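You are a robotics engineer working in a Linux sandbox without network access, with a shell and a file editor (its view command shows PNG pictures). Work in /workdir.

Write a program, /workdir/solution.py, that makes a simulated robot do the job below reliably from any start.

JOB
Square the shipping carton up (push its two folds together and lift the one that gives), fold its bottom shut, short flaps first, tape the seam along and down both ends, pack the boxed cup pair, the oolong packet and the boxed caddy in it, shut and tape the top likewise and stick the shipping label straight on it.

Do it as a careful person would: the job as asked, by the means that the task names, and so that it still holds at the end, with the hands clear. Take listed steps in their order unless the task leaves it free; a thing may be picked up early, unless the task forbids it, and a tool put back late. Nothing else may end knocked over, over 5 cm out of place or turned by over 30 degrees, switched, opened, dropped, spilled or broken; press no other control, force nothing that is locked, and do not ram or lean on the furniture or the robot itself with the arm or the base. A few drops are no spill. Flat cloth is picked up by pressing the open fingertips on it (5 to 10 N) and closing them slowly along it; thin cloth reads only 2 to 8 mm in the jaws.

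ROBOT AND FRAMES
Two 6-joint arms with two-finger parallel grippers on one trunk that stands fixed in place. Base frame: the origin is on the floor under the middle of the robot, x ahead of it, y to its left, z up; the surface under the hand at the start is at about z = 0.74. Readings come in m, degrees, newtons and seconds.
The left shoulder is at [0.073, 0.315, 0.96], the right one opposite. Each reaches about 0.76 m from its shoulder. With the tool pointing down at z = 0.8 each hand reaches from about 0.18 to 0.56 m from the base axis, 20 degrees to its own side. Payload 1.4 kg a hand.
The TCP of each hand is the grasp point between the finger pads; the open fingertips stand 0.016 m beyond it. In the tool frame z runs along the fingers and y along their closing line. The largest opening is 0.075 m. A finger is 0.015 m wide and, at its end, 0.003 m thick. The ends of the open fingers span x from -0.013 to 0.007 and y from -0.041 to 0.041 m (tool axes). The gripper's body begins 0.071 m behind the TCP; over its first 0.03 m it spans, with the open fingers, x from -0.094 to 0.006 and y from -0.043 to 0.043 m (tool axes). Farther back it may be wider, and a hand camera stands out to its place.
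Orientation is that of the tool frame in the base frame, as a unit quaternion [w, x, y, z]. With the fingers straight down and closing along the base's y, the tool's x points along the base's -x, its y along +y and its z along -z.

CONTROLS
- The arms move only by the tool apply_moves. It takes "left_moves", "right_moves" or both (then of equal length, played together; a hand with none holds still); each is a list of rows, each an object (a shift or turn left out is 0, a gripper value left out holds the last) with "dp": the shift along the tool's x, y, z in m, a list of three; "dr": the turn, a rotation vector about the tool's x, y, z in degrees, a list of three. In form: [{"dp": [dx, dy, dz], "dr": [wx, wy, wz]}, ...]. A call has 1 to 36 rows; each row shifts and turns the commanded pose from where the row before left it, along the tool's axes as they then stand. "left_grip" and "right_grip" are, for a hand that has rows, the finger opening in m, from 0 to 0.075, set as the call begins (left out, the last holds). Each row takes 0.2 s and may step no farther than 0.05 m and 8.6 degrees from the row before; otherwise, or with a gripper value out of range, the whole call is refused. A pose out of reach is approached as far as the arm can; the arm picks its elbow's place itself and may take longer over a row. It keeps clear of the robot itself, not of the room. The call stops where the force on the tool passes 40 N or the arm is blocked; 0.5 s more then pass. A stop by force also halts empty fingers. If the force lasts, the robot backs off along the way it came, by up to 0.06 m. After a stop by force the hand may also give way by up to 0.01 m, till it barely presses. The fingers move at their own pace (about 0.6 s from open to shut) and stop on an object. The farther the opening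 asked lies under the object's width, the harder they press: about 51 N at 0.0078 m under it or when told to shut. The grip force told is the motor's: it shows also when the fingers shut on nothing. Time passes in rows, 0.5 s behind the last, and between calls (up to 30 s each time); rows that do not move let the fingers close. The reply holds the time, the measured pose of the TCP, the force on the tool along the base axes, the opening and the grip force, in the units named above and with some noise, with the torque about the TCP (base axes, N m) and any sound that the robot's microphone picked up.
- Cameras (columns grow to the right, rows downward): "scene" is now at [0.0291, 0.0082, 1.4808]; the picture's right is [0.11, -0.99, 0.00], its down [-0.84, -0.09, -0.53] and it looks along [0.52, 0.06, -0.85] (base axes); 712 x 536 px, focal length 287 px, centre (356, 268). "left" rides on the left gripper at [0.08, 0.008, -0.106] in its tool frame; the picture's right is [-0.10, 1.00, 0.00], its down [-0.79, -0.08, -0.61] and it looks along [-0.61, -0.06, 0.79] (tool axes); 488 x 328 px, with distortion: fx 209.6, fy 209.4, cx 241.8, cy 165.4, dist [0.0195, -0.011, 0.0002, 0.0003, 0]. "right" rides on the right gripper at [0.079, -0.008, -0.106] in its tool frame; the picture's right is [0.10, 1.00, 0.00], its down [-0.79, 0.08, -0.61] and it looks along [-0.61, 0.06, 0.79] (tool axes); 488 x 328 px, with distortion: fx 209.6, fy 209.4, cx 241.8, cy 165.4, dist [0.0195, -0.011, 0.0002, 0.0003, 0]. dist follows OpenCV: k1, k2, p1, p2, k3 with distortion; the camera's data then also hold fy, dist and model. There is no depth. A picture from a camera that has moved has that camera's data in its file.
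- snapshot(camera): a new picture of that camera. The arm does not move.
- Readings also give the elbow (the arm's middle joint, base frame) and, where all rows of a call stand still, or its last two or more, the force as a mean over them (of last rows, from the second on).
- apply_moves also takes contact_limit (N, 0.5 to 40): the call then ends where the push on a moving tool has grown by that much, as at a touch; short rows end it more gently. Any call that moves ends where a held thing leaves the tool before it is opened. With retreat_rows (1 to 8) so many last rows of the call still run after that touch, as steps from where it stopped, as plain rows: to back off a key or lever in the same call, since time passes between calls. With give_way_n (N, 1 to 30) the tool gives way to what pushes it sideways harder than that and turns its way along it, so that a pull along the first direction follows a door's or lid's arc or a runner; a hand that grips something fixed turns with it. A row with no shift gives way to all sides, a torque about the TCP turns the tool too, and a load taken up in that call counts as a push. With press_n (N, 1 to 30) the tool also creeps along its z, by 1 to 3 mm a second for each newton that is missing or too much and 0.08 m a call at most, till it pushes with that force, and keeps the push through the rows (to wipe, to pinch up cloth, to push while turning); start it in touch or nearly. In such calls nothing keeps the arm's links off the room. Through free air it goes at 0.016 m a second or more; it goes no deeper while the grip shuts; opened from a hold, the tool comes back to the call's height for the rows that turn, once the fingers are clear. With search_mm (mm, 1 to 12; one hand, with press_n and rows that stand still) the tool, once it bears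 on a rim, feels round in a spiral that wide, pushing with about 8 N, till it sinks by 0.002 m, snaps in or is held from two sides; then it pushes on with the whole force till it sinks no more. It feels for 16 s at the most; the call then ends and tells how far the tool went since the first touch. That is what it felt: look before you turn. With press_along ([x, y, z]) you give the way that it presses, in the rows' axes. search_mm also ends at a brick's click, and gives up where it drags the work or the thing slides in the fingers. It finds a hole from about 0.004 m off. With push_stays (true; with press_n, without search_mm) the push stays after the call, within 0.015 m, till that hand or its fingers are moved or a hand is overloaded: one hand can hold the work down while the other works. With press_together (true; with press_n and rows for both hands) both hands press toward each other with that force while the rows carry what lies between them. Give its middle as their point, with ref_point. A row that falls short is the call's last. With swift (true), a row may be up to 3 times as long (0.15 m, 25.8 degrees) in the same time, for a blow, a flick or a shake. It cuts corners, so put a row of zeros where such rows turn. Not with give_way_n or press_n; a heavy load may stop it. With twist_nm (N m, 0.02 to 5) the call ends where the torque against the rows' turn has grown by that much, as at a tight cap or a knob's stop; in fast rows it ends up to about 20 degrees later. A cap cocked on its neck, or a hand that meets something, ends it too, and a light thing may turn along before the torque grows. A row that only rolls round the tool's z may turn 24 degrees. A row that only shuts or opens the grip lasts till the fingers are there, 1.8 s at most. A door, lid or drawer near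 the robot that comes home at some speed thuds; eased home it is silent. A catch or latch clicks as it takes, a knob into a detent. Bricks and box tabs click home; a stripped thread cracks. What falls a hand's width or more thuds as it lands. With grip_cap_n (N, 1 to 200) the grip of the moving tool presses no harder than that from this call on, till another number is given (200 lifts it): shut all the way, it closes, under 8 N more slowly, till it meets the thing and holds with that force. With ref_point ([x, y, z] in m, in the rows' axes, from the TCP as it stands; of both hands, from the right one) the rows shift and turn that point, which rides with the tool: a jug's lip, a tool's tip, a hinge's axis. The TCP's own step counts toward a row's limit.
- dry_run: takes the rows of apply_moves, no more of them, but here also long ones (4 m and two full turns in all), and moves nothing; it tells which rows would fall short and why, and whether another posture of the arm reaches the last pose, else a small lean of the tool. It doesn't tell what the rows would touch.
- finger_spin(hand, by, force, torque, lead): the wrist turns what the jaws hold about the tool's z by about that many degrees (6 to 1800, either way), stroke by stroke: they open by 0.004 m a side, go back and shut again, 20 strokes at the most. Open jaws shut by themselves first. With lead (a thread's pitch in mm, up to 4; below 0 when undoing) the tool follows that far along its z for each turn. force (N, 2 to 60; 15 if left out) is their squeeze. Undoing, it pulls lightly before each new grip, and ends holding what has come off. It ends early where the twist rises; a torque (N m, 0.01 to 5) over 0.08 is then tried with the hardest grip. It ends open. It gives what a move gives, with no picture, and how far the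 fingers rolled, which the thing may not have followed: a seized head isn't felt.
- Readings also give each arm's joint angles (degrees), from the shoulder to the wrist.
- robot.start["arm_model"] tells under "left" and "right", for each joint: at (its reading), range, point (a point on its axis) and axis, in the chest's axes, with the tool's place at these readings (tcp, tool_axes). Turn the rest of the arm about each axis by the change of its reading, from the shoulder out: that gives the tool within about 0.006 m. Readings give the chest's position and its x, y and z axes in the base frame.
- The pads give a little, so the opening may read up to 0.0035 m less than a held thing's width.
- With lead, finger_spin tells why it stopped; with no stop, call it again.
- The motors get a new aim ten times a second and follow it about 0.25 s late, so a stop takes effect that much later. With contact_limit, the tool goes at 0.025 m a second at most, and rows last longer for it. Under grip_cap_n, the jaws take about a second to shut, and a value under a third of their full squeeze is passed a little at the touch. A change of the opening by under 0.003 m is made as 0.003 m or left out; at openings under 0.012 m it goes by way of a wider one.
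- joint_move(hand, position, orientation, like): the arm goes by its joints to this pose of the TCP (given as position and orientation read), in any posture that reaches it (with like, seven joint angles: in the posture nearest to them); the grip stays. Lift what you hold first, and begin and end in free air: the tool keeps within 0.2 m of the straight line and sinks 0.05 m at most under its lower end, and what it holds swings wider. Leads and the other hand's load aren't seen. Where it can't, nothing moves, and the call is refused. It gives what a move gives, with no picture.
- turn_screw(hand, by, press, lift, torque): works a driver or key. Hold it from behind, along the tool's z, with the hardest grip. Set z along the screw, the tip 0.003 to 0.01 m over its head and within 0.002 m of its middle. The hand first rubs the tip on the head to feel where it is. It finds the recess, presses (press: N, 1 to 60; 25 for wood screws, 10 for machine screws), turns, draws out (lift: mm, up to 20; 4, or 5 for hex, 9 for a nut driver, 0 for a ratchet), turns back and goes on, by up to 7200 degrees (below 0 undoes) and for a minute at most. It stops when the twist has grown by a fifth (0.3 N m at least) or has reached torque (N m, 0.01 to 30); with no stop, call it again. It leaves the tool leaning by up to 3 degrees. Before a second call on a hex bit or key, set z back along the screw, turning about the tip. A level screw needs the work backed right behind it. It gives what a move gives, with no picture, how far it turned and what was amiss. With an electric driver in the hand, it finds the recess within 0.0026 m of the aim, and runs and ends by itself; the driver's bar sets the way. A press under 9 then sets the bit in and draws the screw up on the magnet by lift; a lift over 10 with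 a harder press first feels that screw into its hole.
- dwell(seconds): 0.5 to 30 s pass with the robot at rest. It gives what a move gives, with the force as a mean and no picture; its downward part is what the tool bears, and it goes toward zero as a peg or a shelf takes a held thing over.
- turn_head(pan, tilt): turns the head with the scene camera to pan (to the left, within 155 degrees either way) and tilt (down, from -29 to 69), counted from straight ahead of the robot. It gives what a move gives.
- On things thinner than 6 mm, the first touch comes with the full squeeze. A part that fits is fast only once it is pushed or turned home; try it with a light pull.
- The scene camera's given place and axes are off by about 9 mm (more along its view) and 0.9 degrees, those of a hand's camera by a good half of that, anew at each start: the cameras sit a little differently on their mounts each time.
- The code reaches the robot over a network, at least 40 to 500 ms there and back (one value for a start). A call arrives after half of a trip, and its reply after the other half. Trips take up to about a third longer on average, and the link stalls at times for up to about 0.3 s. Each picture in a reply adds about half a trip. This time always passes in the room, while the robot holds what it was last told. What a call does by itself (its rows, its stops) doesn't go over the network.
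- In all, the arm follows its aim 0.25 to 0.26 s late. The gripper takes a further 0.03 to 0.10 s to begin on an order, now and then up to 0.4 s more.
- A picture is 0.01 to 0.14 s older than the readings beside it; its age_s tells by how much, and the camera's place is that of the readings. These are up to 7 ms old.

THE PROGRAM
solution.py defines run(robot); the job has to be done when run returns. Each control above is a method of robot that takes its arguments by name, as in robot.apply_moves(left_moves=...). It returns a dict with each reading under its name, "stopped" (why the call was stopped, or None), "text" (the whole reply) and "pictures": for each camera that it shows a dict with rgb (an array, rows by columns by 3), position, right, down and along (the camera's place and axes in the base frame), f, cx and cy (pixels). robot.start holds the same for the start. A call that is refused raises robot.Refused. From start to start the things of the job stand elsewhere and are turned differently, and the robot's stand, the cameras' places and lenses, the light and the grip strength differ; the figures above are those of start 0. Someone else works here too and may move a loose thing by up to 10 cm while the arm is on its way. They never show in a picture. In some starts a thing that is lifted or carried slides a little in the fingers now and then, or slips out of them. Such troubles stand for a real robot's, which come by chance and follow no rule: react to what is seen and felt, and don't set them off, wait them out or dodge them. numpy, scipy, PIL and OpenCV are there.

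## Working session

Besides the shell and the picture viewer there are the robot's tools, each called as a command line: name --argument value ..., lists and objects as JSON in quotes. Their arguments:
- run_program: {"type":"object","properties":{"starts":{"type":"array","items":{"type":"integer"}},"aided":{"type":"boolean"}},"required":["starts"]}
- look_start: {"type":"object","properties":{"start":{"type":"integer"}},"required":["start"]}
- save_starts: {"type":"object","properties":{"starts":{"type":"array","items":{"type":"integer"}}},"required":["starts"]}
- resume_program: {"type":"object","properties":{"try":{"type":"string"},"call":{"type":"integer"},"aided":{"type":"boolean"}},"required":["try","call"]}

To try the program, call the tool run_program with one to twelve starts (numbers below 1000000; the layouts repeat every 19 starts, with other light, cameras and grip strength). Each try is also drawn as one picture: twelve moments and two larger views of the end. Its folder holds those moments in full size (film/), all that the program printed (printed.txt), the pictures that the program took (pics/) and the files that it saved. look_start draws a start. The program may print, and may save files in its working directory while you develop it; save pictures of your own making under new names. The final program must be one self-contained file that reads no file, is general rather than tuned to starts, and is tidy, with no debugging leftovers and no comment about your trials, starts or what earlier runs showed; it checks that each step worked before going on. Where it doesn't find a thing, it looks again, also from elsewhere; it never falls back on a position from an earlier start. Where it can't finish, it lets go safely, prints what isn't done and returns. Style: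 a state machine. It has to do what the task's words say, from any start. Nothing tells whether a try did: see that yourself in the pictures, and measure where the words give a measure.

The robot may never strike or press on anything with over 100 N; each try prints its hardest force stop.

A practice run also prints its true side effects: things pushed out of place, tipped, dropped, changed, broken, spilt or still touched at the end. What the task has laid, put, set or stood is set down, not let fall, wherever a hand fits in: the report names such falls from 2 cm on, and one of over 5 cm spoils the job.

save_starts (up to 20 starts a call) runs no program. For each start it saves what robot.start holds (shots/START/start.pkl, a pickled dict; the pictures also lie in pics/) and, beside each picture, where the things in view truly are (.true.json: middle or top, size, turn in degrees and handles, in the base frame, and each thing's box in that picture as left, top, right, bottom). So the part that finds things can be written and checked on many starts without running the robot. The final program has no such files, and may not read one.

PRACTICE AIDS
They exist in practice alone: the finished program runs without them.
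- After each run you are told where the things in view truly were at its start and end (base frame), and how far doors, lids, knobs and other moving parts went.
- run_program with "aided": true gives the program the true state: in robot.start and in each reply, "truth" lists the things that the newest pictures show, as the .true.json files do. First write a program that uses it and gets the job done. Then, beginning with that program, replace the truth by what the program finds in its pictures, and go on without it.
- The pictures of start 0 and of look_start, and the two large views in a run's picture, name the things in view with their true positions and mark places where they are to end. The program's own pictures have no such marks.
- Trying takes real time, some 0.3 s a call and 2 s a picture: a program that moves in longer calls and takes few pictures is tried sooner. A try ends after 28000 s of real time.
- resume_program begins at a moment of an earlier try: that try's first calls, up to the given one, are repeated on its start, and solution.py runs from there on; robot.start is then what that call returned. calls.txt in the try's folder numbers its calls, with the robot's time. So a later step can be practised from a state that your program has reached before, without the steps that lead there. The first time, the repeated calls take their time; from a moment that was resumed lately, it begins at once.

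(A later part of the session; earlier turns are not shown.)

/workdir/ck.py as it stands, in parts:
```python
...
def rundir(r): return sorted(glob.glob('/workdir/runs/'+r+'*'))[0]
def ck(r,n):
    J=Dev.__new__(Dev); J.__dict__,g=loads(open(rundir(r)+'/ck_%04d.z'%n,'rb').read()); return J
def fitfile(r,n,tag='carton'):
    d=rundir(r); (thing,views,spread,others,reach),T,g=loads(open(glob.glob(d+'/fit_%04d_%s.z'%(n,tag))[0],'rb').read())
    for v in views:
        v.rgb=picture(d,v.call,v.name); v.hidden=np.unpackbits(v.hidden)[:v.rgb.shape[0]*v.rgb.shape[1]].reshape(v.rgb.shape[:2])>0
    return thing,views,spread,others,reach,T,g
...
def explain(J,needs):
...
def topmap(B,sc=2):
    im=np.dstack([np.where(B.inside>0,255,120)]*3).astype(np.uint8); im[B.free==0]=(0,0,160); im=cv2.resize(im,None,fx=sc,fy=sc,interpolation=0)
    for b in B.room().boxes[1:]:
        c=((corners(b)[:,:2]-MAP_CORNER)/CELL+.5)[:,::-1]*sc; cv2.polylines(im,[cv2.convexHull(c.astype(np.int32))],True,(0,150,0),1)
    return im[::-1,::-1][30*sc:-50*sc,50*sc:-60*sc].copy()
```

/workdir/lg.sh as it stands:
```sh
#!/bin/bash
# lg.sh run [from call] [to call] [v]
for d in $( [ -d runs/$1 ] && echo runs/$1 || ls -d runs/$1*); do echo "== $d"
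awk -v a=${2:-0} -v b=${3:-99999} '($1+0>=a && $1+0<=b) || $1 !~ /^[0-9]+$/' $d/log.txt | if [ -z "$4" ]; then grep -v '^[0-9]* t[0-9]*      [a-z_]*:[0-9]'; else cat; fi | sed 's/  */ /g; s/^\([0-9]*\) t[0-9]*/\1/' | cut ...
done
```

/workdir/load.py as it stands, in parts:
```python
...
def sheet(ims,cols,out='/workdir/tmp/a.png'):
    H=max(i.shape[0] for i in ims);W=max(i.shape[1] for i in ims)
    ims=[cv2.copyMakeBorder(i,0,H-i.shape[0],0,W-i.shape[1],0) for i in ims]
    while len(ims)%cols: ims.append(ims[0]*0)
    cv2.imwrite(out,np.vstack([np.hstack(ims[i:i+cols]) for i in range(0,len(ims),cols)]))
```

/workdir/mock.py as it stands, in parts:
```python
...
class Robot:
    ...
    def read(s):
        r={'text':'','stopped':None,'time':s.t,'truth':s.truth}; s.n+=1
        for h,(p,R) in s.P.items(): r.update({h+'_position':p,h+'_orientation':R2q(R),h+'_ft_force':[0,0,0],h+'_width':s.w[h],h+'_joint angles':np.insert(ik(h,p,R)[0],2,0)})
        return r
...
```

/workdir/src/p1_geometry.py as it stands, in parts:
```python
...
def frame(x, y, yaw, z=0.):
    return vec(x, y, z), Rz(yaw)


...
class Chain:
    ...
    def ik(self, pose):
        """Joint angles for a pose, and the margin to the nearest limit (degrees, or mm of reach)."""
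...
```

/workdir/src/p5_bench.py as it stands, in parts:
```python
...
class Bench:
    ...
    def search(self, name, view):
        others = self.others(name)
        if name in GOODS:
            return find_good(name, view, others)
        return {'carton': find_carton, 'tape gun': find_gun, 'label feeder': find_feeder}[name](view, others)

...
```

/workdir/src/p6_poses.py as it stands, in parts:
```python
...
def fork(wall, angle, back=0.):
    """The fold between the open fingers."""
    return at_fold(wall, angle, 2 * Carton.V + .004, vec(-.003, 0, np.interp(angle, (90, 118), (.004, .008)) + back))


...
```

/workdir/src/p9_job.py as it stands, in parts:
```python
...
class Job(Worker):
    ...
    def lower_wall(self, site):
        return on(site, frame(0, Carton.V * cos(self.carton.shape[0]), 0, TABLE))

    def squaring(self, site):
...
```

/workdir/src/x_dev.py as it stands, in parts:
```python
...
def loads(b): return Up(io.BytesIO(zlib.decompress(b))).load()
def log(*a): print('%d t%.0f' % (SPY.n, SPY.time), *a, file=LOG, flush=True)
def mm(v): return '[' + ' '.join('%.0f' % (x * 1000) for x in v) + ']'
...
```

```bash
cd /workdir && cat > tmp/slides.py <<'EOF'
import re,glob,sys,math
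for d in sorted(glob.glob('runs/%s*'%sys.argv[1])):
    L=open(d+'/log.txt').read().split('\n'); o=[]
    for i,l in enumerate(L):
        m=re.search(r'slide to \[(-?\d+) (-?\d+) -?0\] (-?\d+)',l)
        if not m: continue
        t=list(map(int,m.groups())); S=[re.search(r'(see|found).*carton at \[(-?\d+) (-?\d+) (\d+)\] (-?\d+)',x) for x in L[i:i+60]]; S=[s for s in S if s][:2]
        if len(S)<2: continue
        a,b=[[int(s[k]) for k in (2,3,5)] for s in S]
        o.append('%s%s>%s'%({746:'F'}.get(int(S[0][4]),str(int(S[0][4])-740)+':'),tuple(t[k]-a[k] for k in range(3)),tuple(b[k]-t[k] for k in range(3))))
    print(d[-2:],' '.join(o).replace(', ',','))
EOF
python3 tmp/slides.py 084; cat > tmp/v.py <<'EOF'
exec(open('/workdir/ck.py').read())
J=ck('084_start52',153); print('52'); explain(J,J.squaring(frame(.359,.123,11)))
w=J.lower_wall(frame(.359,.123,11)); print(J.arms['right'].ik(fork(w,136)))
J=ck('084_start54',364); print('54'); explain(J,J.squaring(frame(.324,.006,-2)))
EOF
python3 tmp/v.py
```

```text
40 F(-27,45,8)>(6,-4,0) 120:(1,-166,58)>(0,-1,-1) 120:(44,-1,-44)>(4,-1,0) 50:(-52,45,-11)>(-1,-1,0) 50:(-15,45,-1)>(0,-2,0) 50:(14,0,18)>(-1,-4,-1) 50:(-15,-119,46)>(0,-1,0) 50:(-1,2,-50)>(2,-3,0)
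41 F(14,-20,-26)>(0,4,4) 120:(-5,-114,63)>(-1,0,-1) 120:(-32,134,-58)>(0,-1,0) 50:(12,-16,21)>(0,-2,-1) 50:(-5,-169,45)>(1,2,-2) 50:(-3,90,-48)>(0,0,0)
44 F(32,81,4)>(-3,-11,-1) 120:(-1,-223,70)>(-1,-2,-1) 120:(-6,143,-55)>(3,-1,0) 50:(-50,-62,-9)>(-2,-2,-1) 50:(60,105,38)>(-2,-3,0) 50:(-29,-313,35)>(0,1,0) 50:(-31,61,-40)>(0,1,-1)
46 F(15,62,-17)>(-3,-10,1) 120:(28,-114,68)>(0,-1,-1) 120:(-55,115,-53)>(1,-1,0) 50:(13,13,22)>(-2,-3,0) 50:(12,-214,45)>(-1,2,-1) 50:(-2,30,-49)>(1,1,0)
49 F(12,44,7)>(-1,-11,-3) 120:(14,-208,57)>(-2,-1,-2) 120:(0,120,-53)>(3,0,0) 50:(27,0,16)>(-1,-3,0) 50:(-36,-260,39)>(0,-2,-1) 50:(-2,109,-44)>(2,0,0)
50 F(29,75,8)>(-5,-8,-1) 120:(-15,-204,68)>(-3,0,2) 120:(-12,126,-57)>(2,-1,0) 50:(-19,-2,-8)>(-2,-1,0) 50:(30,59,29)>(-1,0,-1) 50:(-13,-316,37)>(1,2,-1) 50:(-31,44,-39)>(3,0,-2)
51 F(24,50,0)>(-4,-10,-1) 120:(37,-181,57)>(1,-1,-1) 120:(-28,121,-45)>(1,0,0) 50:(24,46,17)>(-2,-4,0) 50:(-13,-282,36)>(-2,2,-1) 50:(-15,90,-40)>(1,2,-1)
52 F(15,-39,-22)>(-1,8,4) F(0,-8,-3)>(-1,8,3)
53 F(-8,-1,-4)>(8,1,2) 120:(-13,-135,59)>(-2,-3,-1) 120:(-28,119,-58)>(2,-1,0) 50:(10,-14,8)>(1,-6,-1) 50:(13,-162,44)>(-1,2,0) 50:(-1,59,-50)>(0,-1,1)
54 F(45,28,16)>(-8,-5,-4) F(8,6,4)>(-7,-5,-4) F(7,5,4)>(-7,-4,-3) F(7,5,3)>(-7,-4,-2) F(7,4,3)>(-6,-4,-2)
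55 F(15,80,8)>(0,-9,-2) 120:(12,-190,52)>(1,0,-1) 120:(-2,134,-48)>(4,0,0) 50:(40,30,18)>(-1,-6,-1) 50:(-14,-236,40)>(0,0,0) 50:(-17,46,-45)>(1,1,0)
56 F(-7,103,1)>(1,-8,0) 120:(11,-156,71)>(-1,0,0) 120:(0,135,-59)>(1,0,1) 50:(-7,30,-7)>(-1,-2,0) 50:(-1,45,0)>(-1,-2,0) 50:(14,15,18)>(-1,-4,0) 50:(-34,-258,40)>(-2,0,0) 50:(0,76,-45)>(2,1,0)
52
 left joint 43 room 106 ball 10 at [388 465 872] body 17; right joint 35 room 11 ball 42 at [327 -188 815] body 129;
 left joint 43 room 107 ball 9 at [341 433 864] body 18; right joint 49 room 118 ball 11 at [449 30 933] body 138;
 left joint 45 room 77 ball 10 at [382 488 861] body 13;
 right joint 1 room 122 ball 39 at [425 158 879] body 99;
 left joint 17 room 95 ball 42 at [265 443 795] body 68; right joint 45 room 91 ball 42 at [365 -71 795] body 141;
 left joint 7 room 75 ball 42 at [261 467 795] body 63; right joint 42 room 78 ball 42 at [370 -96 795] body 146;
 balls 61
(array([49.895, 72.812, 25.999, 61.615, 66.187, 43.328]), 2.9399035846435773)
54
 left joint 40 room 31 ball 10 at [432 323 882] body 45; right joint 35 room -5 ball 15 at [317 -273 781] body 25;
 left joint 40 room 26 ball 10 at [432 314 864] body 45; right joint 52 room 127 ball 39 at [393 -90 914] body 99;
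 left joint 41 room 25 ball 10 at [432 348 870] body 46;
 right joint 59 room 104 ball 39 at [397 26 879] body 75;
 left joint 26 room 112 ball 10 at [367 324 948] body 93; right joint 29 room 8 ball 42 at [287 -185 795] body 80;
 left joint 26 room 105 ball 10 at [369 355 938] body 94; right joint 27 room -5 ball 42 at [286 -210 795] body 79;
 balls 9
```

```bash
cd /workdir && ./lg.sh 084_start50 0 99999 | grep -E "slide to|carry [a-z]|READY|SETB|gauge|>>" | cut -c1-110; ./lg.sh 084_start50 203 232 v | cut -c1-170
```

```text
53 gauge [-5 -0 0] 0.1 offsets [-0.1 0.2 0.1 0.1 -0.3 1.4] [ 0.1 -0.1 -0.2 2.9 0.6 1. ]
59 carry tape gun to [430 -513 769] -57
70 hold take:1789/carry m0.92 n72 w22 [2 -5 2] [-1 -1 -2] tape gun at [480 -450 796] -3 | err [-2 -0 3] [-2 1 
73 hold put:1801/carry m1.00 n46 w22 [0 -1 1] [-0 -0 1] tape gun at [425 -513 799] -57 | err [-1 3 3] [-0 2 5]
80 see put:1809/carry m0.92 n107 moved [0 -3 0] tape gun at [430 -516 769] -58 | err [-0 2 0] [-1 2 0] yaw 0 t
80 carry boxed caddy to [480 380 760] 180
91 hold take:1789/carry m0.94 n88 w54 [-1 -1 -4] [1 -6 0] boxed caddy at [452 203 787] 42 | err [1 0 -2] yaw 0
94 hold put:1801/carry m0.98 n94 w54 [-0 0 5] [-1 6 -0] boxed caddy at [478 374 796] 180 | err [-2 -0 -0] yaw 
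101 see put:1809/carry m1.00 n88 moved [-4 0 0] boxed caddy at [476 380 760] -180 | err [-2 1 0] yaw 0 tilt 0
101 carry oolong packet to [260 320 757] -60
112 hold take:1789/carry m0.99 n79 w49 [1 2 1] [-1 -2 0] oolong packet at [309 211 788] 65 | err [-1 1 0] yaw 
115 hold put:1801/carry m1.00 n84 w49 [-0 0 -0] [-0 1 -0] oolong packet at [260 318 786] -60 | err [-1 1 -1] y
122 see put:1809/carry m0.94 n105 moved [-2 -1 0] oolong packet at [258 319 757] -60 | err [-1 1 0] yaw -0 til
136 SETBACK square there is no room to set the boxed cup pair down
147 carry boxed cup pair to [380 340 759] 180
158 hold take:1789/carry m0.94 n89 w54 [-2 1 -0] [-1 -1 0] boxed cup pair at [293 172 792] 90 | err [-1 1 1] y
161 hold put:1801/carry m0.99 n97 w54 [-0 0 1] [-0 0 -0] boxed cup pair at [378 340 788] 180 | err [-1 1 -0] y
168 see put:1809/carry m0.98 n124 moved [0 -1 0] boxed cup pair at [380 339 759] -180 | err [-0 1 0] yaw -0 ti
168 carry oolong packet to [480 280 757] -90
179 hold take:1789/carry m1.00 n87 w49 [-0 -1 -0] [-0 -1 0] oolong packet at [259 319 788] -60 | err [-0 0 -1]
182 hold put:1801/carry m0.99 n84 w49 [0 -0 0] [-0 -1 0] oolong packet at [478 282 784] -90 | err [0 -0 -0] ya
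189 see put:1809/carry m0.96 n114 moved [-0 -1 0] oolong packet at [480 279 757] -90 | err [-0 0 0] yaw -0 til
189 slide to [360 -20 0] 8
206 READY squaring [355 -28 0] 7 ease -0.1
213 >> meet_folds:2157/pop_open the right forearm leant on something, up to 13 N
214 >> meet_folds:2158/pop_open the right forearm leant on something, up to 10 N
215 >> meet_folds:2163/pop_open the right forearm leant on something, up to 9 N
216 >> meet_folds:2162/pop_open the right forearm leant on something, up to 8 N
217 >> meet_folds:2163/pop_open the right forearm leant on something, up to 8 N
218 >> meet_folds:2162/pop_open the right forearm leant on something, up to 6 N
220 >> meet_folds:2162/pop_open the right forearm leant on something, up to 5 N
221 >> meet_folds:2163/pop_open the right forearm leant on something, up to 5 N
232 SETBACK square the carton has not opened
243 READY squaring [355 -22 0] 8 ease 0.1
250 >> meet_folds:2157/pop_open the right forearm leant on something, up to 7 N
280 carry boxed cup pair to [300 300 759] 180
291 hold take:1789/carry m0.98 n88 w54 [1 -1 1] [-1 -1 -0] boxed cup pair at [378 339 790] 179 | err [-2 0 2] 
294 hold put:1801/carry m1.00 n83 w54 [1 0 -1] [-0 -0 -0] boxed cup pair at [300 298 786] 179 | err [-1 -0 -0]
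301 see put:1809/carry m0.98 n129 moved [-2 1 0] boxed cup pair at [298 301 759] 180 | err [-1 1 0] yaw -0 til
301 READY lambda [365 85 0] -15 ease 1.0
325 READY folding [347 54 0] -4 ease 0.9
340 >> fold_flaps:2277/fold_bottom stopped in row 4 (left hand): the held thing left the tool; the commanded p
378 carry tape gun to [389 -570 769] -78
389 hold take:1789/carry m0.94 n54 w22 [0 -1 4] [-0 -1 -1] tape gun at [432 -518 801] -57 | err [-2 0 3] [-0 1
392 hold put:1801/carry m0.91 n74 w22 [1 -2 -3] [1 -2 2] tape gun at [391 -571 785] -77 | err [2 0 1] [2 1 1] 
399 see put:1809/carry m0.81 n139 moved [3 -8 0] tape gun at [391 -577 769] -77 | err [3 -2 0] [2 -1 0] yaw 1 
399 slide to [345 -155 0] 55
419 READY taping [342 -155 0] 57 ease -0.1
449 >> tape_seam:2400/tape_bottom heard: rip
453 >> tape_seam:2400/tape_bottom heard: rip
454 >> tape_seam:2400/tape_bottom heard: rip
455 >> tape_seam:2400/tape_bottom heard: rip
462 >> tape_seam:2408/tape_bottom heard: rip, rip
463 >> tape_seam:2408/tape_bottom heard: rip, rip
464 >> tape_seam:2408/tape_bottom heard: rip
465 >> tape_seam:2408/tape_bottom heard: rip
470 >> tape_seam:2408/tape_bottom heard: rip
471 >> tape_seam:2408/tape_bottom heard: rip
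472 >> tape_seam:2411/tape_bottom heard: snap
496 slide to [330 -20 0] 0
515 READY lambda [332 -21 0] 0 ease 1.3
538 carry boxed cup pair to [260 300 759] 90
549 hold take:1789/carry m1.00 n95 w54 [0 -1 -0] [-1 -0 -1] boxed cup pair at [297 302 791] 179 | err [-1 0 1]
552 hold put:1801/carry m1.00 n71 w54 [0 -0 1] [0 -1 0] boxed cup pair at [257 298 788] 90 | err [0 1 0] yaw -
559 see put:1809/carry m0.93 n120 moved [1 -1 0] boxed cup pair at [261 299 759] 90 | err [0 -0 0] yaw -0 tilt
559 READY lambda [362 54 0] -1 ease 1.3
559 carry oolong packet to [360 340 757] 90
571 hold take:1789/carry m1.00 n85 w49 [1 -2 -0] [0 -1 -0] oolong packet at [477 279 783] -90 | err [-2 1 1] y
574 hold put:1801/carry m0.99 n78 w49 [1 -0 -1] [-0 -1 -0] oolong packet at [362 337 785] 90 | err [0 1 -1] ya
581 see put:1809/carry m0.98 n113 moved [1 -1 0] oolong packet at [361 339 757] 90 | err [-0 1 0] yaw -0 tilt 
604 slide to [360 70 0] -20
620 READY packing [358 69 0] -20 ease 1.0
645 READY packing [358 70 0] -20 ease 1.0
670 READY packing [358 70 0] -20 ease 1.0
695 slide to [390 130 0] 8
712 READY folding [389 130 0] 7 ease 0.9
761 slide to [375 -185 0] 45
782 SETBACK tape_top there is no room for this work
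790 carry tape gun to [353 -597 769] -71
801 hold take:1789/carry m1.00 n53 w22 [5 -5 2] [-1 -1 -1] tape gun at [393 -595 782] -74 | err [-1 -1 4] [1 0
804 hold put:1801/carry m1.00 n50 w22 [-1 -1 2] [-0 -0 1] tape gun at [352 -596 800] -71 | err [0 0 6] [1 0 7]
811 see put:1809/carry m0.85 n116 moved [-2 -6 0] tape gun at [351 -603 769] -73 | err [-0 -2 0] [1 -2 0] yaw 
811 READY taping [376 -183 0] 44 ease 0.6
842 >> tape_seam:2400/tape_top heard: rip
843 >> tape_seam:2400/tape_top heard: snap, rip
847 >> tape_seam:2400/tape_top heard: rip
848 >> tape_seam:2400/tape_top heard: rip
849 >> tape_seam:2400/tape_top heard: rip
850 >> tape_seam:2401/tape_top heard: rip
856 >> tape_seam:2408/tape_top heard: rip
857 >> tape_seam:2408/tape_top heard: rip
858 >> tape_seam:2408/tape_top heard: rip, rip
859 >> tape_seam:2408/tape_top heard: rip
863 >> tape_seam:2408/tape_top heard: rip
865 >> tape_seam:2408/tape_top heard: rip, snap, rip
866 >> tape_seam:2411/tape_top heard: snap, rip
870 >> tape_seam:2417/tape_top heard: snap
893 slide to [345 -140 0] 5
911 READY labelling [348 -140 0] 3 ease 1.3
948 carry tape gun to [465 -443 769] 0
959 hold take:1789/carry m1.00 n48 w22 [5 -4 5] [-0 -2 -1] tape gun at [354 -614 786] -74 | err [-1 2 5] [-0 2
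962 hold put:1801/carry m0.97 n64 w22 [-2 -0 -2] [-1 1 -0] tape gun at [460 -446 799] -1 | err [-2 0 5] [-2 1 
969 see put:1809/carry m0.83 n124 moved [6 -5 0] tape gun at [471 -447 769] -3 | err [1 0 0] [1 2 0] yaw -1 ti
== runs/084_start50
203 slide:1935/prepare l[321 90 810] e[-0 0 -3] [0 0 0] F[-0 0 -1] w0 r[352 -134 813] e[1 -0 -0] [-0 0 1] F[-0 0 -0] w0
204 prepare:1941/square l[199 406 981] e[-1 1 1] [1 -0 0] F[2 -0 0] w0 r[211 -402 980] e[-2 1 3] [-1 -0 1] F[1 -0 1] w0
204 CHECK square 0 prepare:1941/square
205 look_round:1728/prepare 
206 see look_round:1731/prepare m1.00 n198 moved [-5 -8 0] carton at [355 -28 746] 7 [2 0 0 0 0 0 0 0 0] | err [0 -0 -0] true [? ? ? ? ? ? ? ? ?] tilt 0
206 READY squaring [355 -28 0] 7 ease -0.1
207 approach:1736/meet_folds l[328 160 775] e[-1 2 -3] [0 1 0] F[-0 0 1] w0 r[378 -225 780] e[1 -1 -1] [-0 -0 0] F[-3 1 1] w0
210 see approach:1738/meet_folds m0.96 n397 moved [0 0 0] carton at [356 -28 746] 7 [2 0 0 0 0 0 0 0 0] | err [0 0 -0] yaw -0.0 true [2 0 0 0 0 0 ? 0 0] tilt 0
211 approach:1741/meet_folds l[332 160 777] e[2 2 -1] [0 0 -0] F[-1 -0 0] w0 r[375 -224 779] e[-2 -0 -2] [-0 1 -0] F[1 -1 -1] w0
212 approach:1742/meet_folds l[328 160 776] e[-2 1 -2] [0 1 0] F[2 1 -1] w0 r[376 -224 780] e[-0 -0 -1] [-0 0 0] F[-2 1 -0] w0
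213 >> meet_folds:2157/pop_open the right forearm leant on something, up to 13 N
213 meet_folds:2157/pop_open l[329 158 751] e[-1 -0 -1] [-0 1 0] F[-1 0 2] w0 r[378 -224 770] e[1 -0 13] [-0 -0 0] F[-3 1 3] w0
214 >> meet_folds:2158/pop_open the right forearm leant on something, up to 10 N
214 meet_folds:2158/pop_open l[329 159 750] e[-1 1 -3] [0 1 0] F[-2 3 8] w0
215 >> meet_folds:2163/pop_open the right forearm leant on something, up to 9 N
215 meet_folds:2163/pop_open l[328 159 750] e[-1 1 -3] [0 1 0] F[-1 3 10] w0 r[376 -214 761] e[1 -0 5] [-0 -1 -0] F[2 -1 -1] w0
216 >> meet_folds:2162/pop_open the right forearm leant on something, up to 8 N
216 meet_folds:2162/pop_open l[329 159 750] e[-1 1 -3] [0 1 0] F[-3 6 10] w0 r[378 -217 759] e[2 7 8] [0 -1 1] F[-3 3 2] w0
217 >> meet_folds:2163/pop_open the right forearm leant on something, up to 8 N
217 meet_folds:2163/pop_open l[328 158 750] e[-2 0 -3] [0 1 0] F[-2 4 10] w0 r[377 -213 753] e[2 0 2] [-0 -1 0] F[2 -1 -1] w0
218 >> meet_folds:2162/pop_open the right forearm leant on something, up to 6 N
218 meet_folds:2162/pop_open l[328 158 750] e[-2 0 -3] [0 1 0] F[-2 5 10] w0 r[375 -216 759] e[0 8 4] [0 -1 1] F[-3 2 1] w0
219 meet_folds:2163/pop_open l[328 158 750] e[-2 0 -3] [0 1 0] F[-2 5 10] w0 r[376 -214 755] e[3 -0 1] [-0 -1 0] F[2 -1 -1] w0
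220 >> meet_folds:2162/pop_open the right forearm leant on something, up to 5 N
220 meet_folds:2162/pop_open l[328 158 750] e[-2 0 -3] [0 1 0] F[-2 4 10] w0 r[375 -216 757] e[0 8 2] [0 -1 1] F[-2 3 2] w0
221 >> meet_folds:2163/pop_open the right forearm leant on something, up to 5 N
221 meet_folds:2163/pop_open l[328 159 750] e[-2 1 -3] [0 1 0] F[-2 4 10] w0 r[374 -213 754] e[1 0 -1] [-0 -0 0] F[2 -1 -3] w0
222 meet_folds:2169/pop_open l[328 159 750] e[-2 1 -3] [0 1 0] F[-2 4 9] w0 r[371 -208 753] e[-3 -1 -3] [-1 1 -0] F[2 -2 -2] w0
223 meet_folds:2170/pop_open l[328 158 750] e[-2 -0 -2] [-0 1 0] F[-3 6 10] w0 r[370 -204 755] e[-4 2 -2] [-0 1 0] F[3 -5 -2] w0
224 squeeze:2137/lift l[327 157 750] e[-0 -1 0] [-1 0 0] F[0 12 13] w0 r[368 -203 767] e[-2 0 -2] [-0 0 0] F[3 -11 -2] w0
225 squeeze:2137/lift l[328 157 751] e[-0 -1 1] [-1 0 0] F[-0 15 13] w0 r[367 -202 768] e[-3 1 -1] [0 0 0] F[3 -14 -2] w0
226 squeeze:2137/lift l[328 156 751] e[-0 -2 1] [-1 0 0] F[-1 17 12] w0 r[367 -201 770] e[-4 1 -1] [0 1 0] F[3 -17 -2] w0
227 squeeze:2137/lift l[328 157 751] e[0 -1 1] [-1 0 0] F[1 15 12] w0 r[367 -201 782] e[-3 -1 -2] [-0 1 -0] F[2 -15 -0] w0
228 squeeze:2137/lift l[328 157 751] e[-0 -1 0] [-1 0 0] F[-1 13 13] w0 r[369 -198 799] e[-0 -4 -3] [-0 -0 -0] F[3 -15 -1] w0
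229 squeeze:2137/lift l[328 157 751] e[-0 -1 0] [-1 -0 0] F[-0 12 12] w0 r[356 -166 824] e[-12 17 0] [2 3 1] F[2 -2 -1] w0
230 squeeze:2137/lift l[327 158 749] e[-1 0 -1] [-1 0 1] F[-0 8 14] w0 r[363 -183 802] e[-6 13 4] [2 1 1] F[-2 2 -0] w0
231 squeeze:2137/lift l[327 158 749] e[-1 0 -1] [-1 0 1] F[1 6 13] w0 r[366 -191 774] e[-4 12 5] [3 1 0] F[-2 1 1] w0
232 squeeze:2137/lift l[327 159 749] e[-1 1 -1] [-1 0 1] F[2 7 14] w0 r[369 -198 759] e[-1 6 4] [1 0 0] F[-2 1 1] w0
232 SETBACK square the carton has not opened
```

View /workdir/runs/084_start50/film.png

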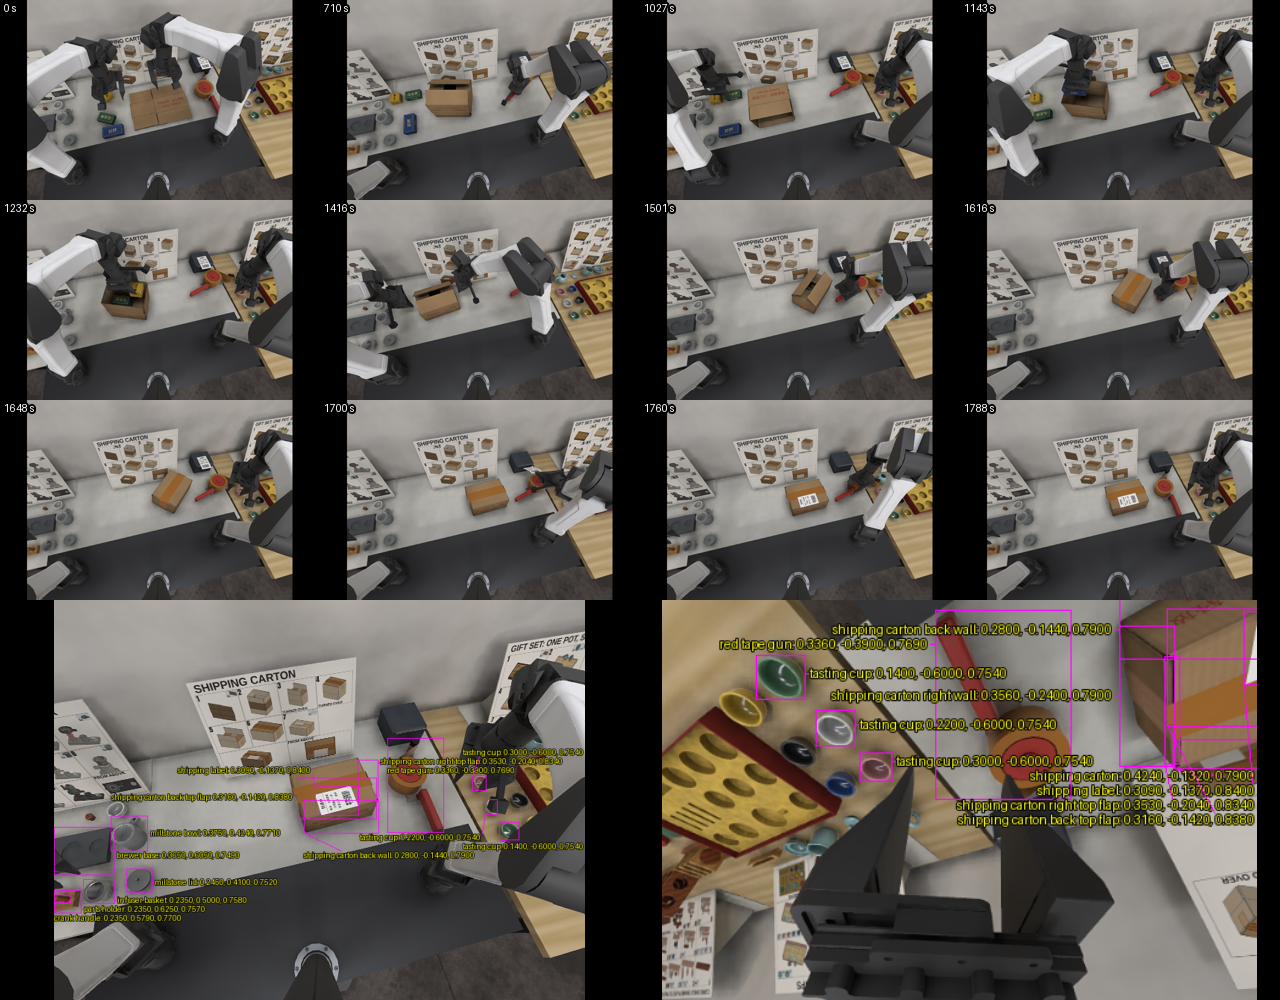

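```bash
cd /workdir && cat src/p5*; cat > tmp/v.py <<'EOF'
exec(open('/workdir/ck.py').read())
r='084_start50'; d=rundir(r)
ns=sorted(int(f[-6:-2]) for f in glob.glob(d+'/ck_*.z')); print(ns)
J=ck(r,ns[0]); m=topmap(J.bench)
ims=[cv2.resize(m[:,m.shape[1]//2-40:],None,fx=1.3,fy=1.3,interpolation=0)]
for n in (56,419,811,947):
    k=[x for x in sorted(int(os.path.basename(f)[4:8]) for f in glob.glob(d+'/fit_*_carton.z')) if x<=n][-1]
    v=fitfile(r,k)[1][0]; ims.append(cv2.resize(v.rgb[100:330,400:640,::-1],None,fx=1.8,fy=1.8,interpolation=cv2.INTER_CUBIC))
sheet(ims,3)
EOF
python3 tmp/v.py
```

```text
# ---------------------------------------------------------------- the map of the bench

CLUTTER_TOP = TABLE + .075


def cells(points):
    return tuple(np.clip(np.round((points[..., :2] - MAP_CORNER) / CELL).astype(int), 0, np.subtract(MAP_SIZE, 1)).T)


def boards(points):
    """Boxes round the upright boards (the leaflets) among points."""
    points = points[(points[:, 2] > CLUTTER_TOP + .015) & (points[:, 2] < 1.1)]
    _, groups = connected_components(np.linalg.norm(points[:, None, :2] - points[:, :2], axis=2) < .07)
    for group in (points[groups == k] for k in np.flatnonzero(np.bincount(groups) >= 10)):
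        for limit in (.03, .012, .006):
            middle = group.mean(0)
            normal = np.linalg.svd(group - middle, full_matrices=False)[2][2]
            group = group[abs((group - middle) @ normal) <= max(limit, np.median(abs((group - middle) @ normal)))]
        normal *= np.sign(normal[:2] @ middle[:2])
        R = Rz(heading(normal)) @ Ry(-math.degrees(math.asin(normal[2])))
        if R[2, 2] > .8:
            along, up = (group - middle) @ R[:, 1], (vec(TABLE, 1.04) - middle[2]) / R[2, 2]
            yield box((middle, R), (-.003, along.min() - .025, up[0]), (.05, along.max() + .025, up[1]))


class Bench:
    """The table, what stands fast on it, and the things of the job."""

    def __init__(self, eyes, views, points):
        self.things, scene = {}, views[0]
        for name in ('tape gun', *GOODS, 'carton', 'label feeder'):
            found = (self.search(name, view) for view in views)
            self.things[name] = next(filter(None, found), None)
            if self.things[name] is None:
                raise Setback(f'the {name} is nowhere to be seen')
        F = self.levelling(views)
        eyes.reframe(F, views)
        for name, thing in self.things.items():
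            self.things[name] = fit(thing, views, thing.on_table(20, 15), self.others(name), .015)
        wall = box(frame(*self.things['label feeder'].pose[0][:2], self.find_table(scene)), (.1, -2, 0), (.3, 2, 2))
        self.fixed = [wall, *boards(F[0] + points @ F[1].T)]
        self.find_clutter(scene)

    def others(self, *names):
        """The things that may hide the named ones."""
        return [thing for name, thing in self.things.items()
                if thing and name not in names and not (name == 'carton' and thing.flat)]

    def search(self, name, view):
        others = self.others(name)
        if name in GOODS:
            return find_good(name, view, others)
        return {'carton': find_carton, 'tape gun': find_gun, 'label feeder': find_feeder}[name](view, others)

    def levelling(self, views):
        """The change of frame that puts the things' feet on a level table."""
        rows, errors = [], []
        for name, thing in self.things.items():
            found = fit(thing, views, np.r_[20, 20, 20, thing.on_table(0, 15)[3:]], self.others(name))
            x, y, z = np.vstack(found.solids()).mean(0)
            weight = found.match * (.3 if name == 'label feeder' else 1)
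            rows.append(weight * vec(1, y, .45 - x))
            errors.append(weight * (thing.pose[0][2] - found.pose[0][2]))
        rows = np.array(rows)
        lift, *turn = np.linalg.solve(rows.T @ rows + np.diag((.002, .002, .002)), rows.T @ errors)
        R, pivot = rotmat(np.degrees((*turn, 0))), vec(.45, 0, TABLE)
        return pivot + (0, 0, lift) - R @ pivot, R

    def find_table(self, scene):
        """Map how far inside the white table's edge each cell lies, up to the feeder.  Gives the table's heading."""
        place, R = self.things['label feeder'].pose
        white = (top_view(scene, tinted(scene, 'white') * ~scene.hidden) > .5) & ((GRID - place[:2]) @ R[:2, 0] < 0)
        white = ndimage.binary_opening(white, iterations=2)
        covered = top_view(scene, scene.cover([s for thing in self.things.values() for s in thing.solids()])) > .5
        labels, _ = ndimage.label(white | ndimage.binary_dilation(covered, iterations=6))
        hull = cv2.convexHull(np.argwhere(white & (labels == labels[cells(self.things['carton'].pose[0])]))[:, ::-1].astype(np.int32))
        table = cv2.fillConvexPoly(np.zeros(MAP_SIZE, np.uint8), hull, 1)
        self.inside = (ndimage.distance_transform_edt(table) - ndimage.distance_transform_edt(1 - table)) * CELL
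        slopes = np.dstack(np.gradient(ndimage.gaussian_filter(self.inside, 8))) / CELL
        return heading(slopes[(abs(self.inside) < .05) & (slopes @ R[:2, 0] > .98)].sum(0) + R[:2, 0])

    def find_clutter(self, scene):
        """How far each cell of the map lies from things that are no part of the job, on the table or beside it."""
        grey = (scene.rgb / scene.white).mean(2).astype(np.float32)
        rough = cv2.morphologyEx(cv2.GaussianBlur(grey, (0, 0), .8), cv2.MORPH_GRADIENT, np.ones((3, 3))) > .13
        bare = (tinted(scene, 'white') > .6) | (grey > .5) & (tinted(scene, 'card') > .5)
        known = scene.cover([corners(b) for b in self.room().boxes[1:] + [PLATE]])
        strange, unseen = (top_view(scene, image & ~ndimage.binary_dilation(known, iterations=6)) > .5
                           for image in (rough | ~bare, scene.hidden))
        slope = np.abs(np.gradient(self.inside))
        beside = slope[1] > .5 * slope[0]
        clutter = (strange | unseen) & ((self.inside > .015) | beside & (self.inside < -.025)) | unseen & beside
        clutter = ndimage.binary_opening(ndimage.binary_closing(clutter, iterations=2), iterations=1)
        labels, _ = ndimage.label(clutter)
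        clutter &= np.bincount(labels.ravel())[labels] * CELL ** 2 > .0008
        self.free = ndimage.distance_transform_edt(~clutter) * CELL

    def clutter_distance(self, points):
        return np.hypot(self.free[cells(points)], np.maximum(points[:, 2] - CLUTTER_TOP, 0))

    def room(self, *without):
        """All obstacles but the table, without some things."""
        things = [thing for name, thing in self.things.items() if thing and name not in without]
        return Room(self.fixed + [b for thing in things for b in thing.boxes()], self.clutter_distance)
[54, 57, 133, 141, 145, 204, 237, 241, 278, 323, 376, 417, 494, 513, 536, 602, 618, 643, 668, 693, 710, 759, 780, 787, 891, 909, 946]
```

View /workdir/tmp/a.png

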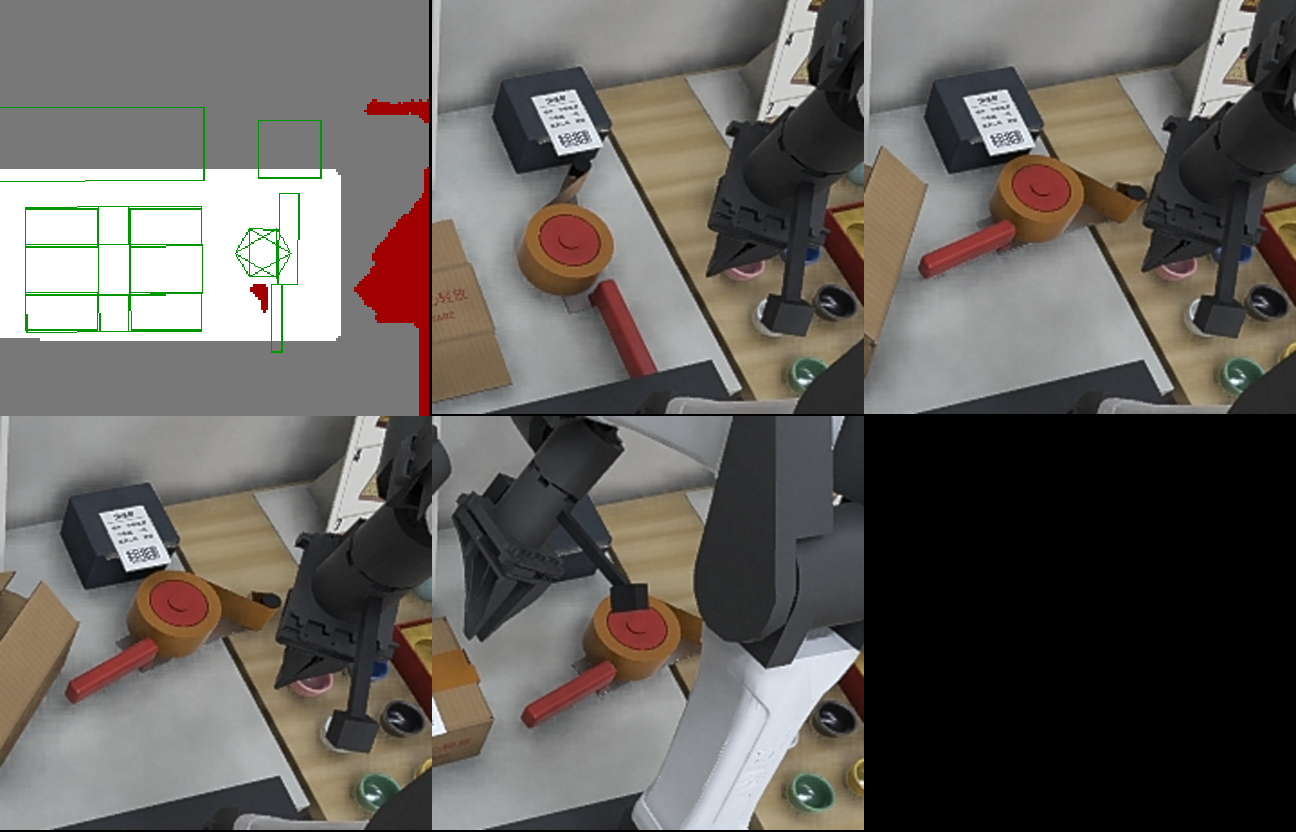

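```bash
cd /workdir && cat > tmp/track.py <<'EOF'
exec(open('/workdir/ck.py').read())
d=rundir(sys.argv[1]); last={}
for f in sorted(glob.glob(d+'/fit_*.z')):
    _,T,g=loads(open(f,'rb').read())
    for n,t in T.items():
        if any(k in n for k in sys.argv[2:]):
            s=(tuple(np.round(t['centre'],3)),t.get('yaw'),t.get('tilt'))
            if last.get(n,[0])[0]!=s: print(last.get(n,[0,0])[1],os.path.basename(f)[4:8],n,mm(s[0]),s[1:],t['size'])
            last[n]=s,os.path.basename(f)[4:8]
EOF
python3 tmp/track.py 084_start50 teapot; grep -E " tape [.#]*$" runs/084_start46/log.txt | awk '{printf "%s %s; ", $1,$4}'; echo; ./lg.sh 084_start46 388 410 v | cut -c1-150 | grep -v ">>"
```

```text
0 0062 little teapot [389 -644 765] (-82.0, 0) [0.091, 0.063, 0.05]
0801 0815 little teapot [388 -647 765] (-73.0, 0) [0.091, 0.063, 0.05]
0951 0959 little teapot [390 -647 765] (-83.0, 0) [0.091, 0.063, 0.05]
0959 0962 little teapot [403 -640 765] (-144.0, 0) [0.091, 0.063, 0.05]
415 ###################; 415 #####....; 415 #########; 419 ###################; 419 #######..; 419 #########; 499 ###################; 499 #####....; 499 #########; 503 ###################; 503 #######..; 503 #########; 585 ###################; 585 #########; 585 #########; 935 ###################; 935 .........; 935 #########; 939 ###################; 939 .........; 939 #########; 1018 ###################; 1018 #########; 1018 #########; 
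== runs/084_start46
388 tape_seam:2408/tape_bottom l[436 -10 918] e[1 -3 1] [-1 -1 -1] F[-1 1 15] w0 r[207 86 1066] e[-2 1 -7] [-1 1 1] F[0 0 -2] w22
389 tape_seam:2408/tape_bottom l[436 -10 918] e[1 -3 1] [-1 -1 -1] F[-2 1 16] w0 r[199 91 1057] e[-1 1 1] [-0 -0 0] F[0 -0 -3] w22
390 tape_seam:2408/tape_bottom l[436 -10 918] e[1 -3 1] [-1 -1 -1] F[-1 -0 16] w0 r[204 84 1055] e[2 -3 7] [-2 -2 -1] F[-2 2 -0] w22
391 tape_seam:2408/tape_bottom l[436 -10 918] e[1 -3 1] [-1 -1 -1] F[-1 0 15] w0 r[216 71 1040] e[13 -17 11] [-7 -7 -4] F[-2 -0 2] w22
392 tape_seam:2408/tape_bottom l[436 -10 918] e[1 -3 1] [-1 -1 -1] F[-2 1 15] w0 r[227 77 1020] e[18 -18 27] [-10 -12 -5] F[-2 0 8] w22
393 tape_seam:2411/tape_bottom l[436 -11 918] e[1 -3 1] [-1 -1 -1] F[-1 1 15] w0 r[248 59 1055] e[20 -22 42] [-5 -12 -6] F[-0 -1 4] w22
394 tape_seam:2411/tape_bottom l[436 -11 918] e[1 -3 1] [-1 -1 -1] F[-1 0 16] w0 r[269 50 1083] e[21 -17 56] [-0 -12 -6] F[-0 -1 3] w22
395 tape_seam:2411/tape_bottom l[436 -11 918] e[1 -3 1] [-1 -1 -1] F[-1 -1 16] w0 r[287 38 1098] e[21 -15 61] [3 -12 -5] F[-0 -1 2] w22
396 tape_seam:2411/tape_bottom l[437 -10 918] e[2 -3 1] [-1 -1 -1] F[0 0 15] w0 r[303 27 1107] e[21 -15 65] [4 -12 -6] F[-3 -2 2] w22
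397 tape_seam:2414/tape_bottom l[437 -10 918] e[2 -2 1] [-1 -1 -0] F[0 -0 16] w0 r[257 66 1055] e[3 3 9] [1 -1 -1] F[0 0 -3] w22
398 tape_seam:2415/tape_bottom l[437 -8 967] e[1 -1 5] [-1 -0 -0] F[-0 -0 -2] w0
399 tape_seam:2416/tape_bottom l[199 402 986] e[-2 -1 3] [0 -1 0] F[1 1 2] w0
400 tape_seam:2417/tape_bottom r[255 61 1140] e[-2 0 0] [1 -0 0] F[-1 0 -7] w22
402 put:1800/tape_seam l[198 402 985] e[-3 -2 2] [0 -0 0] F[1 1 1] w0 r[308 -261 797] e[-2 -3 -1] [-1 0 0] F[-0 -0 -4] w22
404 hold put:1801/tape_seam m0.50 n111 w22 [-1 1 0] [-0 -1 -0] tape gun at [413 -430 803] -48 | err [-1 0 4] [-1 0 2] yaw 0 tilt 0
405 put:1803/tape_seam r[306 -262 784] e[-2 -3 -1] [-1 0 0] F[1 -1 -3] w22
406 put:1804/tape_seam r[309 -260 784] e[0 -1 -1] [-0 -0 -1] F[-1 -1 -3] w22
407 put:1805/tape_seam r[307 -261 768] e[-2 -3 3] [-1 -0 -1] F[-0 0 4] w22
408 put:1807/tape_seam r[307 -257 763] e[-2 1 -2] [1 0 -1] F[0 -1 0] w52
409 put:1808/tape_seam r[308 -256 826] e[-0 2 1] [1 -0 -1] F[-0 1 -1] w52
```

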